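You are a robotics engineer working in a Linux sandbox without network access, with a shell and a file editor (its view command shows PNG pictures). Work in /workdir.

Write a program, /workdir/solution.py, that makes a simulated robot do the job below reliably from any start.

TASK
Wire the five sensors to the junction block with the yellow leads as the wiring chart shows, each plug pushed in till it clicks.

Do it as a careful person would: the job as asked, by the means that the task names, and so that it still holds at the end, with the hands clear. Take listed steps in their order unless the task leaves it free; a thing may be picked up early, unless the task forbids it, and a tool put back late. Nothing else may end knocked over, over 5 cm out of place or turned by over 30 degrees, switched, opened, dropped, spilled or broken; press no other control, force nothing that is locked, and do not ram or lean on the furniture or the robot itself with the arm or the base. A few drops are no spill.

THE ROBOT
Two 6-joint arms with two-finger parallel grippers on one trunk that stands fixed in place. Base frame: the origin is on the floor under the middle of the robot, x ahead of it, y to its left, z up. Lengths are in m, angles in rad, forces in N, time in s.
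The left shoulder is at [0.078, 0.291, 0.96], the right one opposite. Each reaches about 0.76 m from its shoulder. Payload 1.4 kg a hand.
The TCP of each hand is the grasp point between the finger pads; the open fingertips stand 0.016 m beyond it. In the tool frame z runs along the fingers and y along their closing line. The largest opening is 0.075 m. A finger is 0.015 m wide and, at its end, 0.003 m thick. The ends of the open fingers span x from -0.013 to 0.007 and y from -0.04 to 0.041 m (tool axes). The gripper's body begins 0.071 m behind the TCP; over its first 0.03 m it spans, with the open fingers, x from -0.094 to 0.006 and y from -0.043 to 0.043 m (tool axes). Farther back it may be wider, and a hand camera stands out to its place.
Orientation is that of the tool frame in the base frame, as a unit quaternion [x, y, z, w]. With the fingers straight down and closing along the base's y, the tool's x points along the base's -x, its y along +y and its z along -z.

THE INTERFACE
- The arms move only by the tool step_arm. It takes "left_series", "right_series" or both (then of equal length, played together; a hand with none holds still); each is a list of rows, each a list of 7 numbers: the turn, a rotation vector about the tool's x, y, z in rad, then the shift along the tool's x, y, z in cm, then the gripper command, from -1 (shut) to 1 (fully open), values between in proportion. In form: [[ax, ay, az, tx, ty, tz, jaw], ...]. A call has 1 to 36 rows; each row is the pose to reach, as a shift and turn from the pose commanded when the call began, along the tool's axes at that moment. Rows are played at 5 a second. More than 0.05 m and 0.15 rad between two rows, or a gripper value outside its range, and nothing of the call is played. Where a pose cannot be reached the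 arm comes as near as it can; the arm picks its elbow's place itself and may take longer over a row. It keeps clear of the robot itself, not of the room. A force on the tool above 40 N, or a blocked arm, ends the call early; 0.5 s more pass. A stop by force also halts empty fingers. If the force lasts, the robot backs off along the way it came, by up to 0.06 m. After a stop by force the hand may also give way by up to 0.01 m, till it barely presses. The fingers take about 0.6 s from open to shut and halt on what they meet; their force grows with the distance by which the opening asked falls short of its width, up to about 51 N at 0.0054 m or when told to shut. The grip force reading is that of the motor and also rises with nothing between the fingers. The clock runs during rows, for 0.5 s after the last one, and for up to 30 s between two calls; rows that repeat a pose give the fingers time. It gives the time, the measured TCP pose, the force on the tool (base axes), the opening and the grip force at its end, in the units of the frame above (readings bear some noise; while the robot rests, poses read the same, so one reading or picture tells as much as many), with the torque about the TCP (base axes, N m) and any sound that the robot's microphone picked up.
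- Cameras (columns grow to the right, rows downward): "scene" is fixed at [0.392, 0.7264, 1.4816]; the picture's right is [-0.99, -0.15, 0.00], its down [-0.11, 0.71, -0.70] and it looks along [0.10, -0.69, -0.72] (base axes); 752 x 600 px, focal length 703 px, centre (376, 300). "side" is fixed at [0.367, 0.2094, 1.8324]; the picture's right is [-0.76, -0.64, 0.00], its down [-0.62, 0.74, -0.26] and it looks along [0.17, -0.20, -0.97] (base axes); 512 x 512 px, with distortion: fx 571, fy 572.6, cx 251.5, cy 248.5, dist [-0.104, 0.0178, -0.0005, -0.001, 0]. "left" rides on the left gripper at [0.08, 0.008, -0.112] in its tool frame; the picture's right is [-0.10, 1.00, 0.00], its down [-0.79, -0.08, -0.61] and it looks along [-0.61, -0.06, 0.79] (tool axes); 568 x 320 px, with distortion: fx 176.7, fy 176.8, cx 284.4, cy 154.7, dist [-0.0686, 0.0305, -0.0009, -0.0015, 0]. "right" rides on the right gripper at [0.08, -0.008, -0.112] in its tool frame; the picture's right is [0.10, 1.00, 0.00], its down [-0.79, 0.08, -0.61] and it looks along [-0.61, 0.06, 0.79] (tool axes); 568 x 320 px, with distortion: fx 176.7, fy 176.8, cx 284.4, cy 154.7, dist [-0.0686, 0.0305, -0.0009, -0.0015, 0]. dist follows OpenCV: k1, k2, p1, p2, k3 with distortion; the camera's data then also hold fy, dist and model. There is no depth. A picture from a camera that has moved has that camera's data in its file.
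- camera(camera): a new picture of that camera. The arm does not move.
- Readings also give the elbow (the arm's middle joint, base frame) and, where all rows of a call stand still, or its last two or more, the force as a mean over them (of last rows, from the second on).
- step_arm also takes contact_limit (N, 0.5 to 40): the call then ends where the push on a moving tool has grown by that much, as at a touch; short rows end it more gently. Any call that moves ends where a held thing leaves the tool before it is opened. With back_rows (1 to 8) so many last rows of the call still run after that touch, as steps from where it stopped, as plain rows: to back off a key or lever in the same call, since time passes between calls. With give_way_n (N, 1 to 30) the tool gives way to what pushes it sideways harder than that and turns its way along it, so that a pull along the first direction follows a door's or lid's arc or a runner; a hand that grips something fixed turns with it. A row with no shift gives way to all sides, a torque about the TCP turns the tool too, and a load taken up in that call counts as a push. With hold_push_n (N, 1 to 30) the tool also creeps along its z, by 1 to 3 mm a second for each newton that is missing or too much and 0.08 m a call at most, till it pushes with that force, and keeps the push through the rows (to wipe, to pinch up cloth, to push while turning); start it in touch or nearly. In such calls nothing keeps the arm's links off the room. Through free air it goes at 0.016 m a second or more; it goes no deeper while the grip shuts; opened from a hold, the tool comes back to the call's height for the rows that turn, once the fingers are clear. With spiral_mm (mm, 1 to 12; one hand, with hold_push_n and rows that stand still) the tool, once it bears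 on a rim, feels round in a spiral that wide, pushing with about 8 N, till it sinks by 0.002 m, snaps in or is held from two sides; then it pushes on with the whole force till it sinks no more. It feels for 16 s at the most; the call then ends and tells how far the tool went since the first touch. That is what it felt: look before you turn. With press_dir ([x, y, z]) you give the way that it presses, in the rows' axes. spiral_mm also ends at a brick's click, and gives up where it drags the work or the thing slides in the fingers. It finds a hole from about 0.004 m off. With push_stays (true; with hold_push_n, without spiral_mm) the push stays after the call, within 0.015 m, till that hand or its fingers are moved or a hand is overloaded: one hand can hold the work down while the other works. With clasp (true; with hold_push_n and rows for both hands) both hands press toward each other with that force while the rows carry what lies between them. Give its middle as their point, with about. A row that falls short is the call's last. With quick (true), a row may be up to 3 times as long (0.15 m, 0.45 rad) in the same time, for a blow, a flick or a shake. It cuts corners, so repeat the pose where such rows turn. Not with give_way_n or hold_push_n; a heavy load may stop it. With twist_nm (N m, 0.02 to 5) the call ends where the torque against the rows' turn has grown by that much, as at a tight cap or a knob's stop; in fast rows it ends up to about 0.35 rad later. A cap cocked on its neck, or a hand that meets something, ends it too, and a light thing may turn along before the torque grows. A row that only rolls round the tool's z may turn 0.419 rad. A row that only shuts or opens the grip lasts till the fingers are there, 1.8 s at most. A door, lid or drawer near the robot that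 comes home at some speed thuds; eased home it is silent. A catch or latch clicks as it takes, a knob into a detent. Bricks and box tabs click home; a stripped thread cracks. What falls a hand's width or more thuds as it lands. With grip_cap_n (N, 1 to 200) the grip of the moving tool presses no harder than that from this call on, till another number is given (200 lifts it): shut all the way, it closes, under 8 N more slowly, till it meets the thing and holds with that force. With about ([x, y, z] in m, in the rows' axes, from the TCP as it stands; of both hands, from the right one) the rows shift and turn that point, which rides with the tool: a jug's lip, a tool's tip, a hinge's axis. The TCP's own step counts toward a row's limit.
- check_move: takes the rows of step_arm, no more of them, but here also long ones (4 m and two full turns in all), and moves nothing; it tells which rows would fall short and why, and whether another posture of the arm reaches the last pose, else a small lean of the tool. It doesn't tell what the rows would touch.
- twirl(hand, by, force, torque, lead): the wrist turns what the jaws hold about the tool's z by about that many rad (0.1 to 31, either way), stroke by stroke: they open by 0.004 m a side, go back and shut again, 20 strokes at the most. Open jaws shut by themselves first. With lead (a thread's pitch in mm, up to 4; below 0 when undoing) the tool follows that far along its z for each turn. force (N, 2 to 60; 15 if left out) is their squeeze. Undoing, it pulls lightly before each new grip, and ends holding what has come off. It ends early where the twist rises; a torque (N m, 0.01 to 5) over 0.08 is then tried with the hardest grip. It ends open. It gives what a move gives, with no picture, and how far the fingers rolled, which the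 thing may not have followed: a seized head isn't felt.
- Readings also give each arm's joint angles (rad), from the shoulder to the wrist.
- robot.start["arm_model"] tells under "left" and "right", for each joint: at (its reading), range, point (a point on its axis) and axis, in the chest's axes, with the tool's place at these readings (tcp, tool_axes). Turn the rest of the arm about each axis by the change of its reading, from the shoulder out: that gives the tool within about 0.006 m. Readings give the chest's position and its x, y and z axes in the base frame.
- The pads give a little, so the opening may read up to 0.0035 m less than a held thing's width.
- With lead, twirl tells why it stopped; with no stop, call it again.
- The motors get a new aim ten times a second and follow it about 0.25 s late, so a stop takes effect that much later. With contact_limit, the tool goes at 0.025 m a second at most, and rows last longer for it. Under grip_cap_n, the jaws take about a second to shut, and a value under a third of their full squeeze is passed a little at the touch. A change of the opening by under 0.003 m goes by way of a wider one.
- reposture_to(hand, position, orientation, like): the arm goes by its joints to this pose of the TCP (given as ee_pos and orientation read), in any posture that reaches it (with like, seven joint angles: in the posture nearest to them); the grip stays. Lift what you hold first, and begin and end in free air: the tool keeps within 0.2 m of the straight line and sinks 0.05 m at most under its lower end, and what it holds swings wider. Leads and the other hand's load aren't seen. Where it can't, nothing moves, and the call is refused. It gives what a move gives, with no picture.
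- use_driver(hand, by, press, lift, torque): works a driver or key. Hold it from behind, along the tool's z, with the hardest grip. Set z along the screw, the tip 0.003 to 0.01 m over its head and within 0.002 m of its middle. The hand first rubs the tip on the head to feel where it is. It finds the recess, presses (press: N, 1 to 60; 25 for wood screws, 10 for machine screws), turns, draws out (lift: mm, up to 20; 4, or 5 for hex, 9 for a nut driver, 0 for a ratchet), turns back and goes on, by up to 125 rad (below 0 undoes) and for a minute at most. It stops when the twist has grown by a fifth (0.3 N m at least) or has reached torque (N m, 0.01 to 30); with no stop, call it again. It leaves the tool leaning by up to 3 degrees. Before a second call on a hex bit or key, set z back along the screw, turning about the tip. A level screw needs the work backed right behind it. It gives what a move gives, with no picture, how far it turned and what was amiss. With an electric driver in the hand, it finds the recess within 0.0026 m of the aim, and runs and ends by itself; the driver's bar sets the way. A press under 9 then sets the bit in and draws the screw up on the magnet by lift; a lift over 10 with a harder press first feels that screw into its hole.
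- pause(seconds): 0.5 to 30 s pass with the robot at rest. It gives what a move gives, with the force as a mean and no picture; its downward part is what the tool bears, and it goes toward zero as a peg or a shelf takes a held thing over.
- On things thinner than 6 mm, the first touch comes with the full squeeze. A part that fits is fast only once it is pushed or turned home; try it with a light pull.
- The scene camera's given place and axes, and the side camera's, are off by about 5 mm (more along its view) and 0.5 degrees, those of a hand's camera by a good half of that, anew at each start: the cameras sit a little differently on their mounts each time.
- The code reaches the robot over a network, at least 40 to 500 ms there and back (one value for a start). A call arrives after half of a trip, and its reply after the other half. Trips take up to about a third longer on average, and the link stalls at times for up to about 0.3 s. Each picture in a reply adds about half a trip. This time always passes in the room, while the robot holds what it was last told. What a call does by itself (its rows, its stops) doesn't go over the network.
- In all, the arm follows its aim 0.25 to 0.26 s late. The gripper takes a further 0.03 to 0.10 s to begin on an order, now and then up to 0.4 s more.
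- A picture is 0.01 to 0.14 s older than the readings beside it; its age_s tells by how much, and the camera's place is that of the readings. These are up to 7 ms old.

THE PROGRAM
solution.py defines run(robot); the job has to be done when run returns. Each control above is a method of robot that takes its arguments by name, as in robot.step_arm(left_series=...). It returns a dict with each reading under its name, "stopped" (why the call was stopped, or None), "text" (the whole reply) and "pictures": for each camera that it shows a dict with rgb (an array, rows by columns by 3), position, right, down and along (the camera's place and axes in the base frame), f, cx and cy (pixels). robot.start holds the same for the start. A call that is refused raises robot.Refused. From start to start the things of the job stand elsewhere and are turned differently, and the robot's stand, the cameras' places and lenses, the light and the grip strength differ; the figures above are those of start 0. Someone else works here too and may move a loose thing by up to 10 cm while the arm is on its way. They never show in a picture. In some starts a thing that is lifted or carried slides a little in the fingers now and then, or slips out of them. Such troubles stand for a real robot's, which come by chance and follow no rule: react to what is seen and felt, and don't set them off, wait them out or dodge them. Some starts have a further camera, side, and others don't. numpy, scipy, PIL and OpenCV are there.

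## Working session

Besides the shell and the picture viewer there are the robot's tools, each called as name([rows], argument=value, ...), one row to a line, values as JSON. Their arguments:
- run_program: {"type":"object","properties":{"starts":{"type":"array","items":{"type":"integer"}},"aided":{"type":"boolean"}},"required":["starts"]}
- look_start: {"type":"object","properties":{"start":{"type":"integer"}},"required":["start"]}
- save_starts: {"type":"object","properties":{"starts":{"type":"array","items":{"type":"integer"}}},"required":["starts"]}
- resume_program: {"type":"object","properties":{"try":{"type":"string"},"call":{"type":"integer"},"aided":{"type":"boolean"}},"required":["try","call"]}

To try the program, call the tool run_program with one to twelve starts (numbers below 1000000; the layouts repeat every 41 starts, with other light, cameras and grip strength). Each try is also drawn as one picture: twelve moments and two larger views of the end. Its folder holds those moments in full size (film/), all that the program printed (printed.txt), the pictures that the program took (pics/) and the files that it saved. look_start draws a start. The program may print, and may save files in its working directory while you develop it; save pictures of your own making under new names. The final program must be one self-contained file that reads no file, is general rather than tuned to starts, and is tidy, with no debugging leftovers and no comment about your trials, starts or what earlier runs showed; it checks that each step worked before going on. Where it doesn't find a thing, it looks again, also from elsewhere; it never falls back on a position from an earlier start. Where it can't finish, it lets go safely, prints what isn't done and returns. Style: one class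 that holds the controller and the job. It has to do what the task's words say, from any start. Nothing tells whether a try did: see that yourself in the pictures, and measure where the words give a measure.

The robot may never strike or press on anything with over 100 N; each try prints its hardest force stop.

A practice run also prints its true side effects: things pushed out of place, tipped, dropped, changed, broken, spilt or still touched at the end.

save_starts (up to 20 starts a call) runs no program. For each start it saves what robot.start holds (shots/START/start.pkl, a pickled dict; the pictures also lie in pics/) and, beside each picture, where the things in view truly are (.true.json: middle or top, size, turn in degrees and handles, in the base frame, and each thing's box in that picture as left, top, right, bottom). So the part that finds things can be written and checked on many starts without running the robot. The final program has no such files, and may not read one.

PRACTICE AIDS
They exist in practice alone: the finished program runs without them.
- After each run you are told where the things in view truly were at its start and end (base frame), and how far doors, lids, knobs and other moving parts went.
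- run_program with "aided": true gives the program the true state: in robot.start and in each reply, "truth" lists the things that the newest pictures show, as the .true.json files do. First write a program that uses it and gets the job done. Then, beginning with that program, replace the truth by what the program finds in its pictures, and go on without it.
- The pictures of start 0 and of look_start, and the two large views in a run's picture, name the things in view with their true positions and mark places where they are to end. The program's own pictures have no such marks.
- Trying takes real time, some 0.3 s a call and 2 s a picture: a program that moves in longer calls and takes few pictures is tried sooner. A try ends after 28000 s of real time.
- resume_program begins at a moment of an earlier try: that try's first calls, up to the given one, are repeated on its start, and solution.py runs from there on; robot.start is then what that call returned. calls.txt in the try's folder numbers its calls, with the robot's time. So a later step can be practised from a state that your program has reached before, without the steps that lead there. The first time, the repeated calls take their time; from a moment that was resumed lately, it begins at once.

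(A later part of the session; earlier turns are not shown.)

```bash
cd /workdir && cat src/30_plate.py src/35_chart.py src/40_plug.py
```

```text
    # -------------------------------------------------- cameras and the mounting plate

    def view_of(self, name, picture):
        rotation = np.column_stack([picture["right"], picture["down"], picture["along"]])
        view = Record(name=name, rgb=np.asarray(picture["rgb"], np.float32), fixed=False,
                      pose=pose(Rotation.from_matrix(rotation).as_matrix(), picture["position"]),
                      K=np.array([[picture["f"], 0, picture["cx"]],
                                  [0, picture.get("fy", picture["f"]), picture["cy"]], [0, 0, 1]]),
                      dist=np.array(picture.get("dist", np.zeros(5)), float))
        if name in HANDS:
            view.q, view.opening = self.joints(name), self.reading[name + "_opening"]
            view.mount = np.linalg.inv(self.read_pose(name)) @ view.pose
            view.pose = self.eye(view)
        view.pose = self.cameras.get(name, view.pose)
        return view

    def eye(self, view, error=None):
        """Where a hand's camera truly was."""
        error = self.error[view.name] if error is None else error
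        return self.tool(view.name, view.q, error) @ view.mount @ nudge(error[MOUNT])

    def look(self, name, fix=True):
        """A new picture; a hand's picture also corrects that arm's calibration."""
        view = self.view_of(name, self.robot.camera(camera=name)["pictures"][name])
        if name in HANDS and fix:
            self.fix_hand(view)
        return view

    def plate_edges(self):
        """Points on the plate's colour edges: place, outward normal, both colours, weight."""
        rows = []

        def edge(a, b, z, normal, inner, outer, weight, count):
            for t in (np.arange(count) + 0.5) / count:
                x, y = np.add(a, np.subtract(b, a) * t)
                rows.append([x * MM, y * MM, z * MM, *normal, 0, inner, outer, weight])

        for y, s in itertools.product(PORT_Y, (1, -1)):
            edge((-33.4, y + 12.3 * s), (-16.8, y + 12.3 * s), 0, (0, s), WHITE, YELLOW, 1, 5)
            edge((-34.35, y + 6 * s), (-34.35, y + 11.5 * s), 0, (-1, 0), WHITE, YELLOW, 1, 2)
            edge((-15.75, y + 6 * s), (-15.75, y + 11.5 * s), 0, (1, 0), WHITE, YELLOW, 1, 3)
        for stripe, y in enumerate(SENSOR_Y):
            edge((-34.85, y - 21), (-34.85, y + 21), SENSOR_Z, (-1, 0), WHITE, DARK, 0.7, 8)
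            edge((-20.25, y - 21), (-20.25, y + 21), SENSOR_Z, (1, 0), WHITE, stripe, 1, 8)
            edge((-12.2, y - 21), (-12.2, y + 21), SENSOR_Z, (1, 0), stripe, DARK, 1, 8)
            for s in (1, -1):
                side = y + 23.35 * s
                edge((-18.8, side), (-13.7, side), SENSOR_Z, (0, s), stripe, DARK, 1, 3)
                edge((-33.4, side), (-21.8, side), SENSOR_Z, (0, s), WHITE, DARK, 0.7, 3)
        edge((20.2, -105), (20.2, 105), -1, (1, 0), YELLOW, STEEL, 0.7, 30)
        edge((-54.5, -330), (-54.5, 340), TABLE_Z + 4, (-1, 0), STEEL, WOOD, 0.2, 40)
        rows = np.array(rows)
        return Record(points=rows[:, :3], normals=rows[:, 3:6], inner=rows[:, 6].astype(int),
                      outer=rows[:, 7].astype(int), weight=rows[:, 8])

    def plate_patches(self):
        """Points inside the plate's coloured areas, and their colours."""
        rows = []
        for y, s in itertools.product(PORT_Y, (1, -1)):
            rows += [(x, y + 9 * s, 0, WHITE) for x in (-31, -25, -20)]
            rows += [(x, y + d * s, 0, YELLOW) for x, d in ((-25, 17), (-11, 12), (15, 6), (2, 16))]
        for (stripe, y), d in itertools.product(enumerate(SENSOR_Y), range(-18, 19, 9)):
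            rows += [(x, y + d, SENSOR_Z, colour) for x, colour in
                     ((-15.5, stripe), (-17, stripe), (-22.5, WHITE), (-9, DARK))]
        rows = np.array(rows)
        return rows[:, :3] * MM, rows[:, 3].astype(int)

    @staticmethod
    def colour_maps(rgb):
        """How much each pixel looks like each colour up to DARK."""
        value = rgb.max(2)
        tint, level = (rgb + 8) / (value[..., None] + 8), value / np.percentile(value, 75)
        maps = []
        for index, colour in enumerate(list(COLOURS.values())[:DARK]):
            gap = (tint - np.add(colour, 8) / (max(colour) + 8)) ** 2
            gap = gap @ (1, 1, 0.3 if index == YELLOW else 1)
            floor = 0.55 if index == WHITE else 0.2
            maps.append(np.exp(-gap / (0.03 if index >= YELLOW else 0.05))
                        * ramp(level, floor, floor + 0.25))
        return np.array(maps + [ramp(level, 0.65, 0.45)], np.float32)

    def match_colours(self, view, doubt):
        """The camera correction, drawn from its doubt, that best lays the plate on its colours."""
        points, colours = self.plate_patches()
        points = apply(np.linalg.inv(view.pose) @ self.plate, points)
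        maps = np.pad(self.colour_maps(view.rgb) - 0.25, ((0, 0), (1, 1), (1, 1)))
        root, random = np.linalg.cholesky(doubt), np.random.default_rng(0)
        draws = np.vstack([np.zeros(6), 1.3 * random.normal(size=(2500, 6))])
        for stage, sigma in enumerate((3, 2, 1.5, 1)):
            soft = np.array([blur(m, sigma) for m in maps])
            soft[:, [0, -1]] = soft[:, :, [0, -1]] = 0
            moves = draws @ root.T
            local = (points - moves[:, None, :3]) @ turn(moves[:, 3:])
            u, v = np.moveaxis(np.round(project(view, local, np.eye(4))).astype(int) + 1, -1, 0)
            score = soft[colours, v.clip(0, soft.shape[1] - 1), u.clip(0, soft.shape[2] - 1)]
            best = draws[np.argsort(0.3 * (draws ** 2).sum(1) - score.sum(1))[:20]]
            draws = np.vstack([best, np.repeat(best, 50, 0)
                               + 0.35 * 0.7 ** stage * random.normal(size=(1000, 6))])
        return root @ best[0]

    def match_edges(self, view, place, edges, reach):
        """Seek each edge point along its normal: points, pixels, normals, weights, total weight."""
        points = apply(self.plate, edges.points)
        outward = edges.normals @ self.plate[:3, :3].T * MM
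        pixels = project(view, points, place)
        along = project(view, points + np.cross(outward, UP), place) - pixels
        normals = unit(along[:, ::-1] * (1, -1))
        scale = (normals * (project(view, points + outward, place) - pixels)).sum(1)
        normals *= np.sign(scale)[:, None]
        steps = np.arange(-reach - 2, reach + 2.01, 0.5)
        profile = sample(view.rgb, pixels[:, None] + steps[:, None] * normals[:, None])
        palette = np.array(list(COLOURS.values()), float)
        inner, outer = palette[edges.inner], palette[edges.outer]
        contrast = np.linalg.norm(inner - outer, axis=1)[:, None]
        wanted = np.hstack([inner, outer])[:, None]
        seen = np.concatenate([profile[:, :-6], profile[:, 6:]], 2)
        gain = (seen * wanted).sum(2) / (wanted ** 2).sum(2)
        misfit = np.linalg.norm(seen - gain[..., None] * wanted, axis=2) / (gain * contrast + 1)
        slope = ((profile[:, 1:-5] - profile[:, 5:-1]) * (inner - outer)[:, None]).sum(2)
        slope /= contrast ** 2
        before, here, after, misfit = slope[:, :-2], slope[:, 1:-1], slope[:, 2:], misfit[:, 1:-1]
        merit = np.where((here >= before) & (here > after) & (misfit < 0.45) & (here > 0.15),
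                         here * (0.7 - misfit), -1)
        best = np.arange(len(merit)), merit.argmax(1)
        offset = steps[4:-4][best[1]] + 0.25 * (before - after)[best] / np.minimum(
            (before - 2 * here + after)[best], -1e-6)
        weight = (edges.weight * ramp(np.abs(scale), 0.15, 0.7)
                  * ramp(np.linalg.norm(along, axis=1), 0, 1)
                  * ((pixels > 4) & (pixels < np.array(view.rgb.shape[1::-1]) - 5)).all(1))
        found = (merit[best] > 0) & (weight > 0)
        pixels = pixels + offset[:, None] * normals
        return points[found], pixels[found], normals[found], weight[found], weight.sum()

    def register(self, view, doubt):
        """The camera correction that fits the plate, with its remaining doubt; None if unsure."""
        move, edges = self.match_colours(view, doubt), self.plate_edges()
        whiten = np.linalg.inv(np.linalg.cholesky(doubt))
        for reach in (5, 3, 2, 1.5):
            points, pixels, normals, weight, total = self.match_edges(
                view, view.pose @ nudge(move), edges, reach)

            def miss(v):
                return ((project(view, points, view.pose @ nudge(v)) - pixels) * normals).sum(1)

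            def cost(v):
                r = miss(v) / (0.3 * reach)
                return np.r_[np.sign(r) * np.sqrt(np.log1p(r * r)) * weight, whiten @ v]

            fit = least_squares(cost, move, x_scale=np.sqrt(np.diag(doubt)), max_nfev=25)
            move = fit.x
        support = weight[np.abs(miss(move)) < 0.7].sum()
        view.support = support, total
        if support < max(30, 0.45 * total):
            return None
        return move, np.linalg.inv(fit.jac.T @ fit.jac)

    def fix_hand(self, view):
        """Update an arm's calibration from how its camera sees the plate."""
        hand = view.name
        error, keep = self.error[hand], np.ones(len(SPREAD))
        keep[LOCAL] = 0.97 * self.kinship(hand, view.q)
        error *= keep
        doubt = self.doubt[hand] * np.outer(keep, keep) + np.diag((1 - keep ** 2) * SPREAD ** 2)
        self.fixed_at[hand], self.doubt[hand] = view.q, doubt
        view.pose = self.eye(view)
        slope = np.array([between(view.pose, self.eye(view, error + 1e-5 * step)) / 1e-5
                          for step in np.eye(len(SPREAD))]).T
        before = slope @ doubt @ slope.T
        found = self.register(view, before)
        if found:
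            gain = doubt @ slope.T @ np.linalg.inv(before)
            error += gain @ found[0]
            doubt += gain @ (found[1] - before) @ gain.T
            view.pose, view.fixed = self.eye(view), True

    def fix_fingers(self, views):
        """Calibrate a camera's mount from the open fingertips, dark in all of these views."""
        view, hand = views[-1], views[-1].name
        error, doubt = self.error[hand], self.doubt[hand]
        bright = np.max([v.rgb.max(2) / np.percentile(v.rgb.max(2), 75) for v in views], 0)

        def tips(e):
            return project(view, FINGER_APEX * [[1, 1, 1], [1, -1, 1]],
                           view.mount @ nudge(e[MOUNT])).ravel()

        grid = np.stack(np.meshgrid(np.arange(-14, 14.1, 0.25), np.arange(-14, 24.1, 0.25)), -1)
        seen = []
        for guess in tips(error).reshape(2, 2):
            patch = sample(bright.astype(np.float32), guess + grid)
            dark = patch < 0.5 * np.percentile(patch, 5) + 0.5 * min(np.percentile(patch, 70), 1.1)
            _, labels, stats, _ = cv2.connectedComponentsWithStats(dark.astype(np.uint8))
            if len(stats) < 2:
                return False
            finger = grid[labels == 1 + stats[1:, cv2.CC_STAT_AREA].argmax()]
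            top = finger[:, 1].min()
            seen += [guess[0] + finger[finger[:, 1] < top + 1.3, 0].mean(), guess[1] + top]
        miss = seen - tips(error)
        if np.abs(miss).max() > 13 or np.abs(miss[:2] - miss[2:]).max() > 7:
            return False
        slope = np.array([(tips(error + 1e-5 * step) - tips(error)) / 1e-5
                          for step in np.eye(len(SPREAD))]).T
        gain = doubt @ slope.T @ np.linalg.inv(slope @ doubt @ slope.T + 0.4 ** 2 * np.eye(4))
        error += gain @ miss
        doubt -= gain @ slope @ doubt
        return True

    def find_plate(self, view):
        """Seek the level plate anywhere before the robot; True if this view shows it."""
        cell, (points, colours) = 0.004, self.plate_patches()
        xs, ys = np.arange(0.05, 0.95, cell), np.arange(-0.8, 0.8, cell)
        maps, best = self.colour_maps(view.rgb), (0,)
        maps[:YELLOW] = maps[:YELLOW].max(0)
        for z in np.arange(0.65, 0.9, 0.02):
            pixels = project(view, np.stack(np.meshgrid(xs, ys, [z], indexing="ij"), -1)[:, :, 0])
            flat = np.pad([blur(sample(m, pixels), 0.8) for m in maps], ((0,), (90,), (90,)))
            for yaw in np.arange(-0.3, 0.31, 0.025):
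                cells = np.round(points @ turn(yaw * UP).T / cell).astype(int) + 90
                score = sum(flat[c, i:i + len(xs), j:j + len(ys)]
                            for c, (i, j, _) in zip(colours, cells))
                i, j = np.unravel_index(score.argmax(), score.shape)
                best = max(best, (score[i, j], xs[i], ys[j], z, yaw))
        if best[0] < 0.15 * len(points):
            return False
        self.plate = pose(turn(best[4] * UP), best[1:4])
        slope = np.array([between(view.pose, self.plate @ nudge(1e-5 * step)
                                  @ np.linalg.inv(self.plate) @ view.pose) / 1e-5
                          for step in np.eye(6)]).T
        tilt = 0.05 if view.name in HANDS else 0.0003
        spread = np.diag([0.006, 0.015, 0.015, tilt, tilt, 0.02]) ** 2
        found = self.register(view, slope @ spread @ slope.T)
        if not found:
            self.plate = None
            return False
        self.plate = view.pose @ np.linalg.inv(view.pose @ nudge(found[0])) @ self.plate
        self.plate = pose(axes(UP, self.plate[:3, 0]), self.plate[:3, 3])
        self.table = self.plate[2, 3] + TABLE_Z * MM
        return True

    # ------------------------------------------------------------ the wiring chart

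    def cards(self, places):
        """The chart's poses for rows of x and y on the plate's axes, and its turn."""
        poses = np.tile(np.eye(4), (len(places), 1, 1))
        poses[:, :3, :3] = turn(places * UP) @ axes((-np.cos(CARD_LEAN), 0, np.sin(CARD_LEAN)),
                                                    (0, -1, 0))
        poses[:, :3, 3] = places * [1, 1, 0] + (TABLE_Z + 4) * MM * UP
        return self.plate @ poses

    def fit_chart(self, views, place, spread, draws):
        """The place near this one where the chart's colours best match the views, and how well."""
        marks = [(SQUARE_X + d, d, 0) for d in (-10, 0, 10)] + [(x, 0, 2) for x in (-201, 170)]
        marks += [(DIGIT_X + 17 * a, 11 * b, 1) for a in (1, -1) for b in (1, -1)]
        marks = np.array([(x, y + d, kind) for x, d, kind in marks for y in ROW_Y])
        kinds, points = np.eye(3)[marks[:, 2]], marks * [MM, MM, 0]
        maps = [self.colour_maps(view.rgb) for view in views]
        maps = [blur(np.dstack([m[:YELLOW].max(0), m[YELLOW], 0.3 * m[WHITE]]), 1.5) for m in maps]

        def score(offsets):
            cards = self.cards(place + offsets)
            world = points @ cards[:, :3, :3].transpose(0, 2, 1) + cards[:, None, :3, 3]
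            seen = sum(sample(m, project(view, world)) for m, view in zip(maps, views))
            return np.sqrt((seen * kinds).sum(2) / len(views)).mean(1)

        offsets, match = self.climb(score, spread, draws)
        return place + offsets, match

    def read_rows(self, view, card):
        """For each row of the chart, how well it shows each colour and each digit."""
        patch = np.stack(np.meshgrid(np.arange(-20, 21), np.arange(-22, 23), [0]), -1)[:, :, 0]
        glyphs = [blur(cv2.polylines(np.zeros((35, 27), np.float32), [np.add(digit, (13, 17))],
                                     False, 1, 5), 1.5) for digit in DIGITS]
        palette = np.log(np.array(list(COLOURS.values())[:YELLOW]) + 10)
        maps, votes = self.colour_maps(view.rgb), np.zeros((2, len(ROW_Y), 5))
        for row, y in enumerate(ROW_Y):
            square = project(view, apply(card, (0.3 * patch + (SQUARE_X, y, 0)) * MM))
            if sample(maps[:YELLOW].max(0), square).min() > 0.2:
                tint = np.log(sample(view.rgb, square).mean((0, 1)) + 10)
                votes[0, row] = np.exp(-(tint - palette).var(1) / 0.1)
            field = project(view, apply(card, (patch + (DIGIT_X, y, 0)) * MM))
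            ink = -sample(view.rgb[..., :2].mean(2), field, np.nan)
            if np.isfinite(ink).all() and sample(maps[YELLOW], field).mean() > 0.25:
                fits = np.array([cv2.matchTemplate(ink, glyph, cv2.TM_CCOEFF_NORMED).max()
                                 for glyph in glyphs])
                votes[1, row] = ramp(fits.max(), 0.7, 0.9) * np.exp(25 * (fits - fits.max()))
        return votes

    def read_chart(self, views):
        """Find the chart and read which sensor goes to which port; True if beyond doubt."""
        place, match = self.fit_chart(views, np.array([0.35, 0, 0]), [0.2, 0.3, 0.45], 30000)
        votes = np.zeros((2, len(ROW_Y), 5))
        for view in views:
            seen, _ = self.fit_chart([view], place, [0.015, 0.015, 0.04], 500)
            votes += self.read_rows(view, self.cards(seen[None])[0])
        orders = np.array(list(itertools.permutations(range(5))))
        totals = votes[:, np.arange(5), orders].sum(2)
        self.p('chart', place, match, np.diff(np.sort(totals)[:, -2:]).ravel(), *orders[totals.argmax(1)])  #DEV
        if np.diff(np.sort(totals)[:, -2:]).min() < 0.6:
            return False
        self.chart = self.cards(place[None])[0]
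        for colour, port in orders[totals.argmax(1)].T.tolist():
            self.wiring.update({SENSORS[colour]: port, port: SENSORS[colour]})
        return True

    # ------------------------------------------------------ seeing plugs and leads

    def camera_in_hand(self, view):
        return view.mount @ nudge(self.error[view.name][MOUNT])

    def finger_mask(self, view):
        """1 where a view is free of its hand's fingers."""
        mask = np.ones(view.rgb.shape[:2], np.float32)
        if view.name in HANDS:
            for side in (1, -1):
                finger = project(view, (FINGER + [0, view.opening / 2, 0]) * [1, side, 1],
                                 self.camera_in_hand(view))
                cv2.fillConvexPoly(mask, cv2.convexHull(np.round(finger).astype(np.int32)), 0)
                mask[int(finger[3, 1]):, 160:-160] = 0
        return mask

    def lead_maps(self, view):
        """How black, metallic and cable-yellow each pixel is against the wood, and if it counts."""
        if not hasattr(view, "maps"):
            rgb = view.rgb + 4
            r, g, b = np.moveaxis(rgb, 2, 0)
            wooden = (r > 1.15 * b) & (r < 2.3 * b) & (g < 0.97 * r) & (g > 0.65 * r) & (r > 60)
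            wood = np.median(rgb[wooden], 0) if wooden.sum() > 500 else COLOURS["wood"]
            r, g, b = np.moveaxis(np.log(rgb / wood), 2, 0)
            cable = ramp(g - b, 0.1, 0.35) * ramp(g - r, 0, 0.07) * ramp(g, -1.6, -1.1)
            black = ramp(np.exp(g), 0.7, 0.3) * (1 - cable) * ramp(b - r, -0.15, 0.15)
            metal = ramp(b - r, 0.04, 0.25) * (1 - 0.6 * black)
            maps = np.dstack([black, metal, cable, np.ones_like(g)]).astype(np.float32)
            view.maps = blur(maps * self.finger_mask(view)[..., None], 0.5)
        return view.maps

    @staticmethod
    def plug_pattern():
        """Points in and around a plug: along, across, pixels further out; each map's weight."""
        rows = []
        for begin, end, radius, look in PLUG:
            count, weights = round((end - begin) / 2.2), np.r_[np.eye(3)[look], -0.5]
            covered = 0.3 * np.eye(4)[CABLE] * (radius > 5)
            for along, side in itertools.product(
                    begin + (np.arange(count) + 0.5) * (end - begin) / count, (1, -1)):
                for share, out in ((0.75, 1.3), (0.25, 2.5)) if radius > 5 else ((0.35, 1.5),):
                    rows.append([along * MM, side * share * radius * MM, 0, *weights + covered])
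                    rows.append([along * MM, side * radius * MM, side * out, *-weights])
        rows += [[along * MM, across * MM, 0, -0.5, -1, 0, 0.5]
                 for along in (-1.2, -3) for across in (-1, 0, 1)]
        rows = np.array(rows)
        return rows[:, :3].T, rows[:, 3:] / (0.5 * len(rows))

    def plug_score(self, view, tips, ways):
        """How well plugs with these tips, pointing these ways, match a view: 1 at best."""
        (along, across, out), weights = self.pattern
        rays = tips - view.pose[:3, 3]
        across = across + out * (rays @ view.pose[:3, 2:3]) / view.K[0, 0]
        points = (tips[:, None] - along[:, None] * ways[:, None]
                  + across[..., None] * unit(np.cross(ways, rays))[:, None])
        return (sample(self.lead_maps(view), project(view, points)) * weights).sum((1, 2))

    @staticmethod
    def climb(score, spread, draws=1500):
        """The offsets within about this spread that maximise a score, and that score."""
        random = np.random.default_rng(0)
        tries = np.vstack([np.zeros(len(spread)), random.uniform(-1, 1, (draws, len(spread)))])
        for width in (0.15, 0.07, 0.03, 0.012, 0):
            values = score(tries * spread)
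            best = tries[np.argsort(-values)[:8]]
            tries = np.vstack([best, np.repeat(best, 20, 0)
                               + width * random.normal(size=(160, len(spread)))])
        return best[0] * spread, values.max()

    def fit_plug(self, view, waist, way, reach, swing, draws=1500):
        """The lying plug that a view shows near this one."""
        def plugs(offsets):
            return waist + offsets * [1, 1, 0], turn(offsets * UP) @ way

        def score(offsets):
            waists, ways = plugs(offsets)
            return self.plug_score(view, waists + WAIST * ways, ways)

        offsets, match = self.climb(score, [reach, reach, swing], draws)
        waist, way = plugs(offsets)
        return Record(waist=waist, way=way, match=match)

    def find_plugs(self, view):
        """All that looks like a plug lying on the table or the plate."""
        cell = 0.002
        grid = np.stack(np.meshgrid(np.arange(-0.14, 0.42, cell), np.arange(-0.56, 0.58, cell),
                                    [TABLE_Z * MM + PLUG_RADIUS], indexing="ij"), -1)[:, :, 0]
        flat = sample(self.lead_maps(view), project(view, apply(self.plate, grid)))
        black = flat[..., BLACK]
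        spots = blur(black - cv2.morphologyEx(black, cv2.MORPH_OPEN, np.ones((17, 17))), 2)
        near_cable = cv2.dilate(blur(flat[..., CABLE], 1), np.ones((41, 41))) > 0.15
        peaks = (spots == cv2.dilate(spots, np.ones((5, 5)))) & (spots > 0.25) & near_cable
        eye, plugs = self.on_plate(view.pose[:3, 3]), []
        for place in grid[peaks][np.argsort(-spots[peaks])]:
            ray = place + np.arange(0, 0.08, 0.003)[:, None] * (eye - place) / (eye - place)[2]
            if gap(ray, self.obstacles()).min() > 0.001 and len(plugs) < 40:
                ray = apply(self.plate, ray)
                waist = ray[2 if self.ground(ray[2]) > self.table else 0]
                plugs.append(self.fit_plug(view, waist, self.plate[:3, 1], 0.007, np.pi, 700))
        return plugs

    def trace(self, view, plugs):
        """Follow the yellow line from each plug's tail.

        Gives the cost of the best lead-long line between each two plugs, and each plug's own line.
        """
        step, bends = 0.008, np.linspace(-0.45, 0.45, 11)
        _, _, cable, valid = np.moveaxis(self.lead_maps(view), 2, 0)
        cable = cable - cv2.morphologyEx(cable, cv2.MORPH_OPEN, np.ones((15, 15)))
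        toll = valid - cable + 0.35 * (1 - valid)
        tails = np.array([plug.waist - (TAIL - WAIST) * plug.way for plug in plugs])[:, :2]
        headings = np.array([np.arctan2(plug.way[1], plug.way[0]) for plug in plugs])
        costs, lines = np.full((len(plugs),) * 2, float(LEAD / step)), []
        for index, tail in enumerate(tails):
            paths, heading, cost = tail[None, None], headings[[index]] + np.pi, np.zeros(1)
            for count in range(1, round(LEAD / step) + 3):
                heading = (heading[:, None] + bends).ravel()
                cost = (cost[:, None] + 4 * bends ** 2).ravel()
                at = (np.repeat(paths[:, -1], len(bends), 0)
                      + step * np.c_[np.cos(heading), np.sin(heading)])
                points = np.c_[at, np.full(len(at), self.table + 0.002 + 0.004 / count)]
                cost = cost + sample(toll, project(view, points[None]), 0.35)[0]
                order = np.argsort(cost)
                cells = np.round(np.c_[at / 0.002, heading / 0.2][order]) @ [1, 2e3, 4e6]
                keep = order[np.sort(np.unique(cells, return_index=True)[1])[:400]]
                at, heading, cost = at[keep], heading[keep], cost[keep]
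                paths = np.hstack([paths[keep // len(bends)], at[:, None]])
                arrival = (cost[:, None] + ((at[:, None] - tails) ** 2).sum(2) / 0.005 ** 2
                           + 4 * (1 - np.cos(heading[:, None] - headings))
                           + ((count * step - LEAD) / 0.008) ** 2)
                costs[index] = np.minimum(costs[index], arrival.min(0))
                if count == 28:
                    lines.append(Record(cost=cost[0], points=np.c_[
                        paths[0], np.full(count + 1, self.table + CABLE_RADIUS)]))
        return np.minimum(costs, costs.T), lines
```

```bash
cd /workdir && cat src/45_held.py src/50_hand.py
```

```text
    @staticmethod
    def plug_edges():
        """Points on a plug's edges: along, facing, across, normal ahead and across, three weights.

        The weights count a step from black to lighter, a step of any kind and a step to yellow.
        """
        rows = [(along, radius * np.cos(angle), radius * np.sin(angle), ahead, 0, *weights)
                for along, radius, angles, ahead, weights in (
                    (0.3, 0.5, (-1.6, 1.6), 1, (0, 5, 0)),
                    (10, 6.3, (-1, -0.8, -0.6, 0.6, 0.8, 1), 1, (0, 3, 0)),
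                    (19, 5.8, np.linspace(-0.8, 0.8, 7), 1, (10, 0, 0)),
                    (50.8, 1.9, (-0.4, 0, 0.4), -1, (0, 0, 3))) for angle in angles]
        rows += [(along, 0, side * radius, -taper, side, *weights) for side in (1, -1)
                 for along, radius, taper, weights in (
                     *((s, 6.3, 0, (0, 2, 0)) for s in range(11, 19, 2)),
                     *((s, 5.8, 0, (3, 0, 0)) for s in range(20, 28, 2)),
                     *((41 + s, 5 - 0.55 * s, 0.4, (3, 0, 0)) for s in range(3)),
                     *((45 + s, 3.2 - 0.12 * s, 0.1, (2, 0, 0)) for s in (0, 2, 4)))]
        return np.array(rows).T * np.array([MM] * 5 + [0.005] * 3)[:, None]

    def held_score(self, view, tips, ways):
        """How well the edges of plugs, given in the tool's frame, match a hand's view."""
        along, facing, across, ahead, outward, *weights = self.plug_edges()[:, :, None]
        eye = self.camera_in_hand(view)
        tips, ways = tips[:, None], ways[:, None]
        rays = unit(tips - along * ways - eye[:3, 3])
        sides = unit(np.cross(ways, rays))
        points = tips - along * ways + facing * np.cross(ways, sides) + across * sides
        normals = 1.1 * (ahead * np.cross(rays, sides) + outward * sides)
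        rgb = view.rgb / np.percentile(view.rgb[..., 1], 75)
        image = np.dstack([np.tanh(rgb), np.log(rgb + 0.1) @ [1, 1, -1]]).astype(np.float32)
        step = (sample(image, project(view, points + normals, eye))
                - sample(image, project(view, points - normals, eye)))
        steps = step[..., :3].mean(2), np.abs(step[..., :3]).mean(2), step[..., 3]
        return sum(kind @ weight[:, 0] for kind, weight in zip(steps, weights))

    def surface(self, view, point, normal):
        """A surface of the plate in the frame of a tool that bears on it; None if unseen."""
        found = self.register(view, np.diag([0.003] * 3 + [0.012] * 3) ** 2)
        if not found:
            return None
        frame = self.camera_in_hand(view) @ np.linalg.inv(view.pose @ nudge(found[0]))
        return Record(point=apply(frame, point), normal=frame[:3, :3] @ normal)

    def see_held(self, views, held, wall=None):
        """How the plug lies in the fingers, by views of it.

        Its distance from the camera follows from a wall that it touched, else from the pinch.
        """
        def plugs(offsets):
            ways = turn(offsets[:, 3:] * [0, 1, 0]) @ held.way
            tips = held.pinch + ways * (np.linalg.norm(held.tip - held.pinch) + offsets[:, 2:3])
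            if wall:
                clear = np.minimum(*((tips - along * ways - wall.point) @ wall.normal
                                     for along in (PIN, 0.024)))
                tips = tips + np.outer(PLUG_RADIUS - clear, wall.normal)
            return tips + offsets[:, :3] * [1, 1, 0], ways

        def score(offsets):
            misfit = (np.log1p((offsets[:, 1:] / [0.003, 0.003, 0.1]) ** 2).sum(1)
                      + (offsets[:, 0] / 0.0004) ** 2)
            return (np.mean([self.held_score(view, *plugs(offsets)) for view in views], 0)
                    - 0.01 * misfit)

        offsets, match = self.climb(score, [0.0006, 0.0025, 0.007, 0.4], 4000)
        (tip,), (way,) = plugs(offsets[None])
        return Record(pinch=tip + way * (way @ (held.pinch - tip)), tip=tip, way=way, match=match)

    # ------------------------------------------------------------- picking a plug

    def grip_pose(self, plug, style):
        """The pose that grips a lying plug with the fingertips down, and how it is then held."""
        heading = turn(style.yaw * UP) @ plug.way
        rotation = turn(style.lean * heading) @ axes(
            heading * np.sin(style.tilt) - UP * np.cos(style.tilt), heading)
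        point = plug.waist + (WAIST - style.back) * plug.way
        corners = np.vstack([(FINGER[:3] + [-style.toe, style.radius + MM, MM]) * [1, side, 1]
                             for side in (1, -1)]) @ rotation.T + point
        depth = ((corners[:, 2] - self.ground(corners)) / rotation[2, 2]).max()
        pinch = np.array([style.toe, 0, depth])
        way = rotation.T @ heading * np.sign(np.cos(style.yaw))
        return (pose(rotation, point - rotation @ pinch),
                Record(pinch=pinch, way=way, tip=pinch + style.back * way))

    @staticmethod
    def styles(kind, tries=0):
        """Ways to grip, the best first: a plug to plug it in or to shift it, or a cable."""
        yaws, leans = np.array([0, 0.25, -0.25]), np.array([0, 0.13, -0.13, 0.26, -0.26])
        tilts, back, radius, toe = (0.35, 0.25, 0.12), GRIP, PLUG_RADIUS, 0
        if kind != "plug":
            yaws = np.add.outer([0, np.pi], np.linspace(-1, 1, 9)).ravel()
            tilts, back, radius, toe = (0, 0.4, -0.3, -0.55, -0.8), WAIST, CABLE_RADIUS, -0.006
        if kind == "shift":
            leans, radius = np.r_[leans, 0.38, -0.38], PLUG_RADIUS
            back = (WAIST, 0.017, 0.036)[tries % 3]
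        return sorted((Record(yaw=yaw, tilt=tilt, lean=lean, back=back, radius=radius, toe=toe * tilt,
                              cost=1.5 * abs(np.sin(yaw)) + 1.5 * abs(lean) + abs(tilt - tilts[0]))
                       for yaw, tilt, lean in itertools.product(yaws, tilts, leans)),
                      key=lambda style: style.cost)

    def plan_grip(self, hand, plug, styles):
        """The best of these ways to grip that has room and some reach to spare, or None."""
        best, lowest = None, np.inf
        for style in styles if distance(plug.waist[:2], self.links[hand].foot[:2]) < 0.75 else ():
            if style.cost >= lowest:
                break
            tool, held = self.grip_pose(plug, style)
            cost = style.cost + 3 * max(0.12 - self.margin(hand, self.posture(hand, tool)), 0)
            if cost < lowest and held.pinch[2] < 0.0152 and all(
                    self.room(hand, shifted(tool, up * UP)) > 0.003 for up in (0, 0.03)):
                best, lowest = style, cost
        return best

    def opening(self, hand):
        return self.reading[hand + "_opening"]

    def holds_plug(self, hand):
        return 0.011 < self.opening(hand) < 0.0142

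    def lower(self, hand, goal):
        """Bring the fingertips down in this pose till they touch the table; the pose there."""
        self.settle(hand, shifted(goal, 0.013 * UP), np.zeros(3), (0.0015, 0.0015, 0.004))
        for depth in (0.003, 0.006, 0.009, 0.012):
            self.glide(hand, shifted(goal, -depth * UP), 0.004, urge=1.3)
            height = self.tool(hand)[2, 3] - goal[2, 3]
            if height + depth > 0.0025:
                break
        if height > 0.0025:
            # A finger stands on a cable or on the plate's edge: draw it in and go on down.
            self.p('high', *self.err(hand, goal))  #DEV
            self.glide(hand, shifted(goal, height * UP), urge=0.5)
            self.set_jaw(hand, self.jaw[hand] - 0.006, grip_cap_n=GENTLE)
            self.glide(hand, shifted(goal, -0.002 * UP), 0.003, urge=1)
        self.p('landed', *self.err(hand, goal), self.force(hand))  #DEV
        return shifted(goal, min(height, 0) * UP)

    def pick(self, hand, plug, style):
        """Grip a lying plug, guided by the hand's camera; how it is held, or None."""
        def goal(height):
            return shifted(self.grip_pose(plug, style)[0], height * UP)

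        self.jaw[hand] = (AJAR + 0.016 * abs(np.sin(style.yaw))) / abs(np.cos(style.yaw))
        if not self.travel(hand, goal(0.06)):
            return None
        planned = plug.way
        for height, reach, swing in ((0.025, 0.014, np.pi), (0.013, 0.006, 0.3)):
            seen = self.fit_plug(self.look(hand), plug.waist, plug.way, reach, swing, 9000)
            self.p('pick fit', self.on_plate(seen.waist), seen.way, seen.match)  #DEV
            if seen.match < 0.25:
                return None
            plug.waist, plug.way, plug.checked = seen.waist, seen.way, True
            if plug.way @ planned < 0.8 or self.room(hand, goal(0)) < -0.002:
                return None
            self.glide(hand, goal(height))
        self.lower(hand, goal(0))
        self.set_jaw(hand, PINCH, rows=6, grip_cap_n=GENTLE)
        self.p('gentle', self.opening(hand), *self.err(hand, goal(0)))  #DEV
        self.set_jaw(hand, PINCH, rows=3, grip_cap_n=FIRM)
        self.p('shut', self.opening(hand), self.reading[hand + '_gripper_force'], *self.err(hand, goal(0)))  #DEV
        if not self.holds_plug(hand):
            self.let_go(hand)
            return None
        held = self.grip_pose(plug, style)[1]
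        held.tip = held.tip + held.way * ((goal(0) - self.tool(hand))[:3, 3] @ plug.way)
        self.glide(hand, goal(0.03), 0.01)
        return held

    def pick_cable(self, hand, spot, style):
        """Grip a cable that lies on the table; how it is held, or None."""
        goal, held = self.grip_pose(spot, style)
        self.jaw[hand] = 0.028 / abs(np.cos(style.yaw))
        if not self.travel(hand, shifted(goal, 0.05 * UP)):
            return None
        self.look(hand)
        self.glide(hand, self.lower(hand, goal), push=-2 * UP, urge=1)
        self.set_jaw(hand, 0, rows=6, grip_cap_n=2 * GENTLE)
        self.glide(hand, shifted(goal, 0.02 * UP), 0.01)
        self.p('cable', self.opening(hand)); self.look(hand, False)  #DEV
        if self.opening(hand) < MM:
            self.let_go(hand)
            return None
        return held

    def lay_down(self, hand, held, goal, height):
        """Put what the hand holds on the table, in a pose as for gripping it there."""
        goal = shifted(goal, max(self.table + 0.004 - apply(goal, held.tip)[2], MM) * UP)
        if self.travel(hand, shifted(goal, 0.025 * UP), height):
            self.glide(hand, goal, 0.008)
        self.let_go(hand)

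    def let_go(self, hand):
        self.pull[hand] = np.zeros(6)
        self.glide(hand, self.tool(hand), urge=1)
        self.set_jaw(hand, max(AJAR, self.opening(hand) + 0.012), rows=3, grip_cap_n=FIRM)
        self.glide(hand, shifted(self.tool(hand), 0.04 * UP), 0.01)

    # ------------------------------------------------- turning a plug and plugging it in

    def holding(self, held, tip, azimuth, slant=0.0):
        """The tool's pose with a held plug's tip here and its tail slanting away by so much."""
        out = turn(azimuth * UP) @ self.plate[:3, 0]
        tilt = self.angle(held) - slant
        rotation = axes(out * np.sin(tilt) - UP * np.cos(tilt), -out)
        return pose(rotation, tip - rotation @ held.tip)

    @staticmethod
    def angle(held):
        """The angle between a held plug and the fingers."""
        return np.arctan2(held.way[0], held.way[2])

    @staticmethod
    def turned(held, angle):
        """The held plug once it has turned in the fingers to this angle."""
        way = np.array([np.sin(angle), 0, np.cos(angle)])
        centre = held.pinch - 0.0015 * held.way
        return Record(pinch=centre + 0.0015 * way, way=way,
                      tip=centre + way * np.linalg.norm(held.tip - centre))

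    def plan_seat(self, hand, held, socket):
        """The best azimuth from which to plug in, or None."""
        options = []
        for azimuth in np.arange(-1.6, 1.61, 0.2):
            tool = self.holding(held, self.mouth(socket), azimuth)
            room = min(self.room(hand, shifted(tool, -PIN * UP), -15 * UP, held.tip),
                       self.room(hand, shifted(tool, 0.03 * UP)))
            if room > 0.002:
                options.append(Record(azimuth=azimuth,
                                      cost=0.5 * abs(azimuth) + 100 * max(0.012 - room, 0)))
        return min(options, key=lambda option: option.cost, default=None)

    def pivot_pose(self, held, plan, slant):
        """The pose in which the held plug touches the wall at this slant."""
        clear = max(PIN_RADIUS * np.cos(slant), PLUG_RADIUS * np.cos(slant) - PIN * np.sin(slant))
        return self.holding(self.turned(held, plan.angle + slant),
                            plan.spot + clear * self.plate[:3, 0], plan.azimuth, slant)

    def plan_pivot(self, hand, held, socket):
        """Where and how far to turn a held plug so that it can go into this socket, or None."""
        apart = np.abs(WALLS[:, 1] - SOCKETS[[socket, self.wiring[socket]], 1:2])
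        walls = np.flatnonzero((apart[0] < 0.29) & (apart[1] < 0.4))
        tolls = 1.5 * apart[0] + 8 * self.layout.wall_clutter + 0.8 * self.wall_misses
        for other in self.seated:
            tolls += 0.5 * np.exp(-((WALLS[:, 1] - SOCKETS[other, 1]) / 0.06) ** 2)
        plans = []
        for angle in (0.6, 0.48, 0.38, 0.28, 0.18):
            seat = self.plan_seat(hand, self.turned(held, angle + 0.05), socket)
            for wall, azimuth in itertools.product(walls, (0, 0.25, -0.25) if seat else ()):
                cost = seat.cost + abs(angle - 0.4) + 2 * abs(azimuth) + tolls[wall]
                plans.append(Record(wall=wall, spot=apply(self.plate, WALLS[wall]),
                                    azimuth=azimuth, angle=angle, cost=cost))
        for plan in sorted(plans, key=lambda plan: plan.cost):
            if all(self.room(hand, self.pivot_pose(held, plan, slant), -3 * self.plate[:3, 0],
                             held.tip) > 0.002 for slant in (self.angle(held) - plan.angle, 0.1)):
                return plan
        return None

    def pivot(self, hand, held, plan):
        """Stand the plug upright in a light grip by pressing it against a wall; how it is held."""
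        out, slant = turn(plan.azimuth * UP) @ self.plate[:3, 0], self.angle(held) - plan.angle
        start = self.pivot_pose(held, plan, slant)
        if not self.travel(hand, shifted(start, 0.012 * out + 0.01 * UP)):
            return None
        self.look(hand)
        if not self.holds_plug(hand):
            return None
        self.settle(hand, shifted(start, 0.003 * out), held.tip, (0.004, 0.004, 0.002), 2)
        self.set_jaw(hand, PINCH, rows=4, grip_cap_n=LIGHT)
        flat, gaps = apply(self.pivot_pose(held, plan, 0), held.pinch), [1, 1]
        for push in np.arange(0.8, 6.3, 0.6):
            slant = max(slant - 0.3, 0)
            if not (self.glide(hand, self.pivot_pose(held, plan, slant), 0.003, -push * out, held.tip)
                    and self.holds_plug(hand)):
                break
            gaps.append((apply(self.tool(hand), held.pinch) - flat) @ out)
            if gaps[-1] < -0.0043 or (gaps[-1] < 0.0005 and gaps[-2] - gaps[-1] < 0.0012):
                break
        self.p('pivot', push, np.round(1000 * np.array(gaps[2:]), 1), self.reading[hand + '_gripper_force'])  #DEV
        self.set_jaw(hand, 0 if self.holds_plug(hand) else PINCH, rows=3, grip_cap_n=FIRM)
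        view = self.look(hand, fix=False)
        wall = self.surface(view, plan.spot, self.plate[:3, 0])
        self.report(hand, self.turned(held, plan.angle), 'flat')  #DEV
        self.glide(hand, shifted(self.tool(hand), 0.006 * out), 0.01)
        self.glide(hand, shifted(self.tool(hand), 0.006 * out + 0.04 * UP))
        if not self.holds_plug(hand):
            return None
        held = self.see_held([view, self.look(hand)], self.turned(held, plan.angle), wall)
        self.report(hand, held, 'walled' if wall else 'unwalled')  #DEV
        return held if held.match > 0.14 else None

    def press(self, hand, held, rotation, force):
        """Push the held plug down where it stands; how high its tip then is."""
        goal = pose(rotation, apply(self.tool(hand), held.tip) - rotation @ held.tip)
        self.glide(hand, goal, 0.002, -force * UP, held.tip, urge=1)
        self.p('press', force, np.round(1000 * (apply(self.tool(hand), held.tip) - self.at_mouth), 1), self.force(hand))  #DEV
        return apply(self.tool(hand), held.tip)[2]

    def push_home(self, hand, held, tool):
        """Lower the plug from over its socket, push it in and rock it; True once it clicks."""
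        heard, top = len(self.sounds), apply(tool, held.tip)
        for _ in range(3):
            self.settle(hand, shifted(tool, 0.004 * UP), held.tip, (0.0007, 0.0007, 0.002), 3)
            self.look(hand)
            if distance(apply(self.tool(hand), held.tip)[:2], top[:2]) < MM:
                break
        self.glide(hand, shifted(tool, -0.002 * UP), 0.002, urge=1)
        self.look(hand, False); self.report(hand, held, 'touch')  #DEV
        side, depths = tool[:3, 1], []
        for force, nod, roll in ((4, 0, 0), (9, 0, 0), (15, 0, 0), (16, 0.12, 0), (16, -0.12, 0),
                                 (17, 0, 0.1), (17, 0, -0.1), (20, 0, 0)):
            rock = turn(nod * side + roll * np.cross(side, UP))
            depths.append(top[2] - self.press(hand, held, rock @ tool[:3, :3], force))
            if "snap" in self.sounds[heard:]:
                return True
            if force == 15 and depths[2] < 0.005 and depths[2] - depths[0] < 0.002:
                break
        self.look(hand, False); self.report(hand, held, 'failed')  #DEV
        self.press(hand, held, tool[:3, :3], 1)
        return "snap" in self.sounds[heard:]

    def seat(self, hand, held, socket):
        """Plug in an upright plug, feeling around if its pin misses the hole; True if it clicks."""
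        def over(plan, ahead, aside):
            tool = self.holding(held, self.mouth(socket), plan.azimuth)
            return shifted(tool, (ahead * np.cross(tool[:3, 1], UP) + aside * tool[:3, 1]) * MM)

        self.at_mouth = self.mouth(socket)  #DEV
        for height, *offset in ((0.1, 0, 0), (0, -2, 0), (0, 2, 0), (CRUISE, 0, 0), (0, -4, 0),
                                (0, 0, 2), (0, 0, -2)):
            plan = self.plan_seat(hand, held, socket)
            if not plan:
                break
            tool = over(plan, *offset)
            near = distance(tool[:2, 3], self.tool(hand)[:2, 3]) < 0.045
            if not self.travel(hand, shifted(tool, 0.02 * UP), height if near else CRUISE):
                break
            views = [self.look(hand)]
            self.settle(hand, shifted(tool, 0.008 * UP), held.tip, 0.003, 2)
            seen = self.see_held(views + [self.look(hand)], held)
            self.report(hand, held, 'over'); self.report(hand, seen, 'again')  #DEV
            if not self.holds_plug(hand) or seen.match < 0.14:
                break
            if distance(seen.tip, held.tip) > 0.003:
                held, plan = seen, self.plan_seat(hand, seen, socket)
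                if not plan:
                    break
                tool = over(plan, 0, 0)
                self.glide(hand, shifted(tool, 0.01 * UP))
            if self.push_home(hand, held, tool):
                return True
            self.glide(hand, shifted(self.tool(hand), 0.02 * UP), 0.005)
        return False
```

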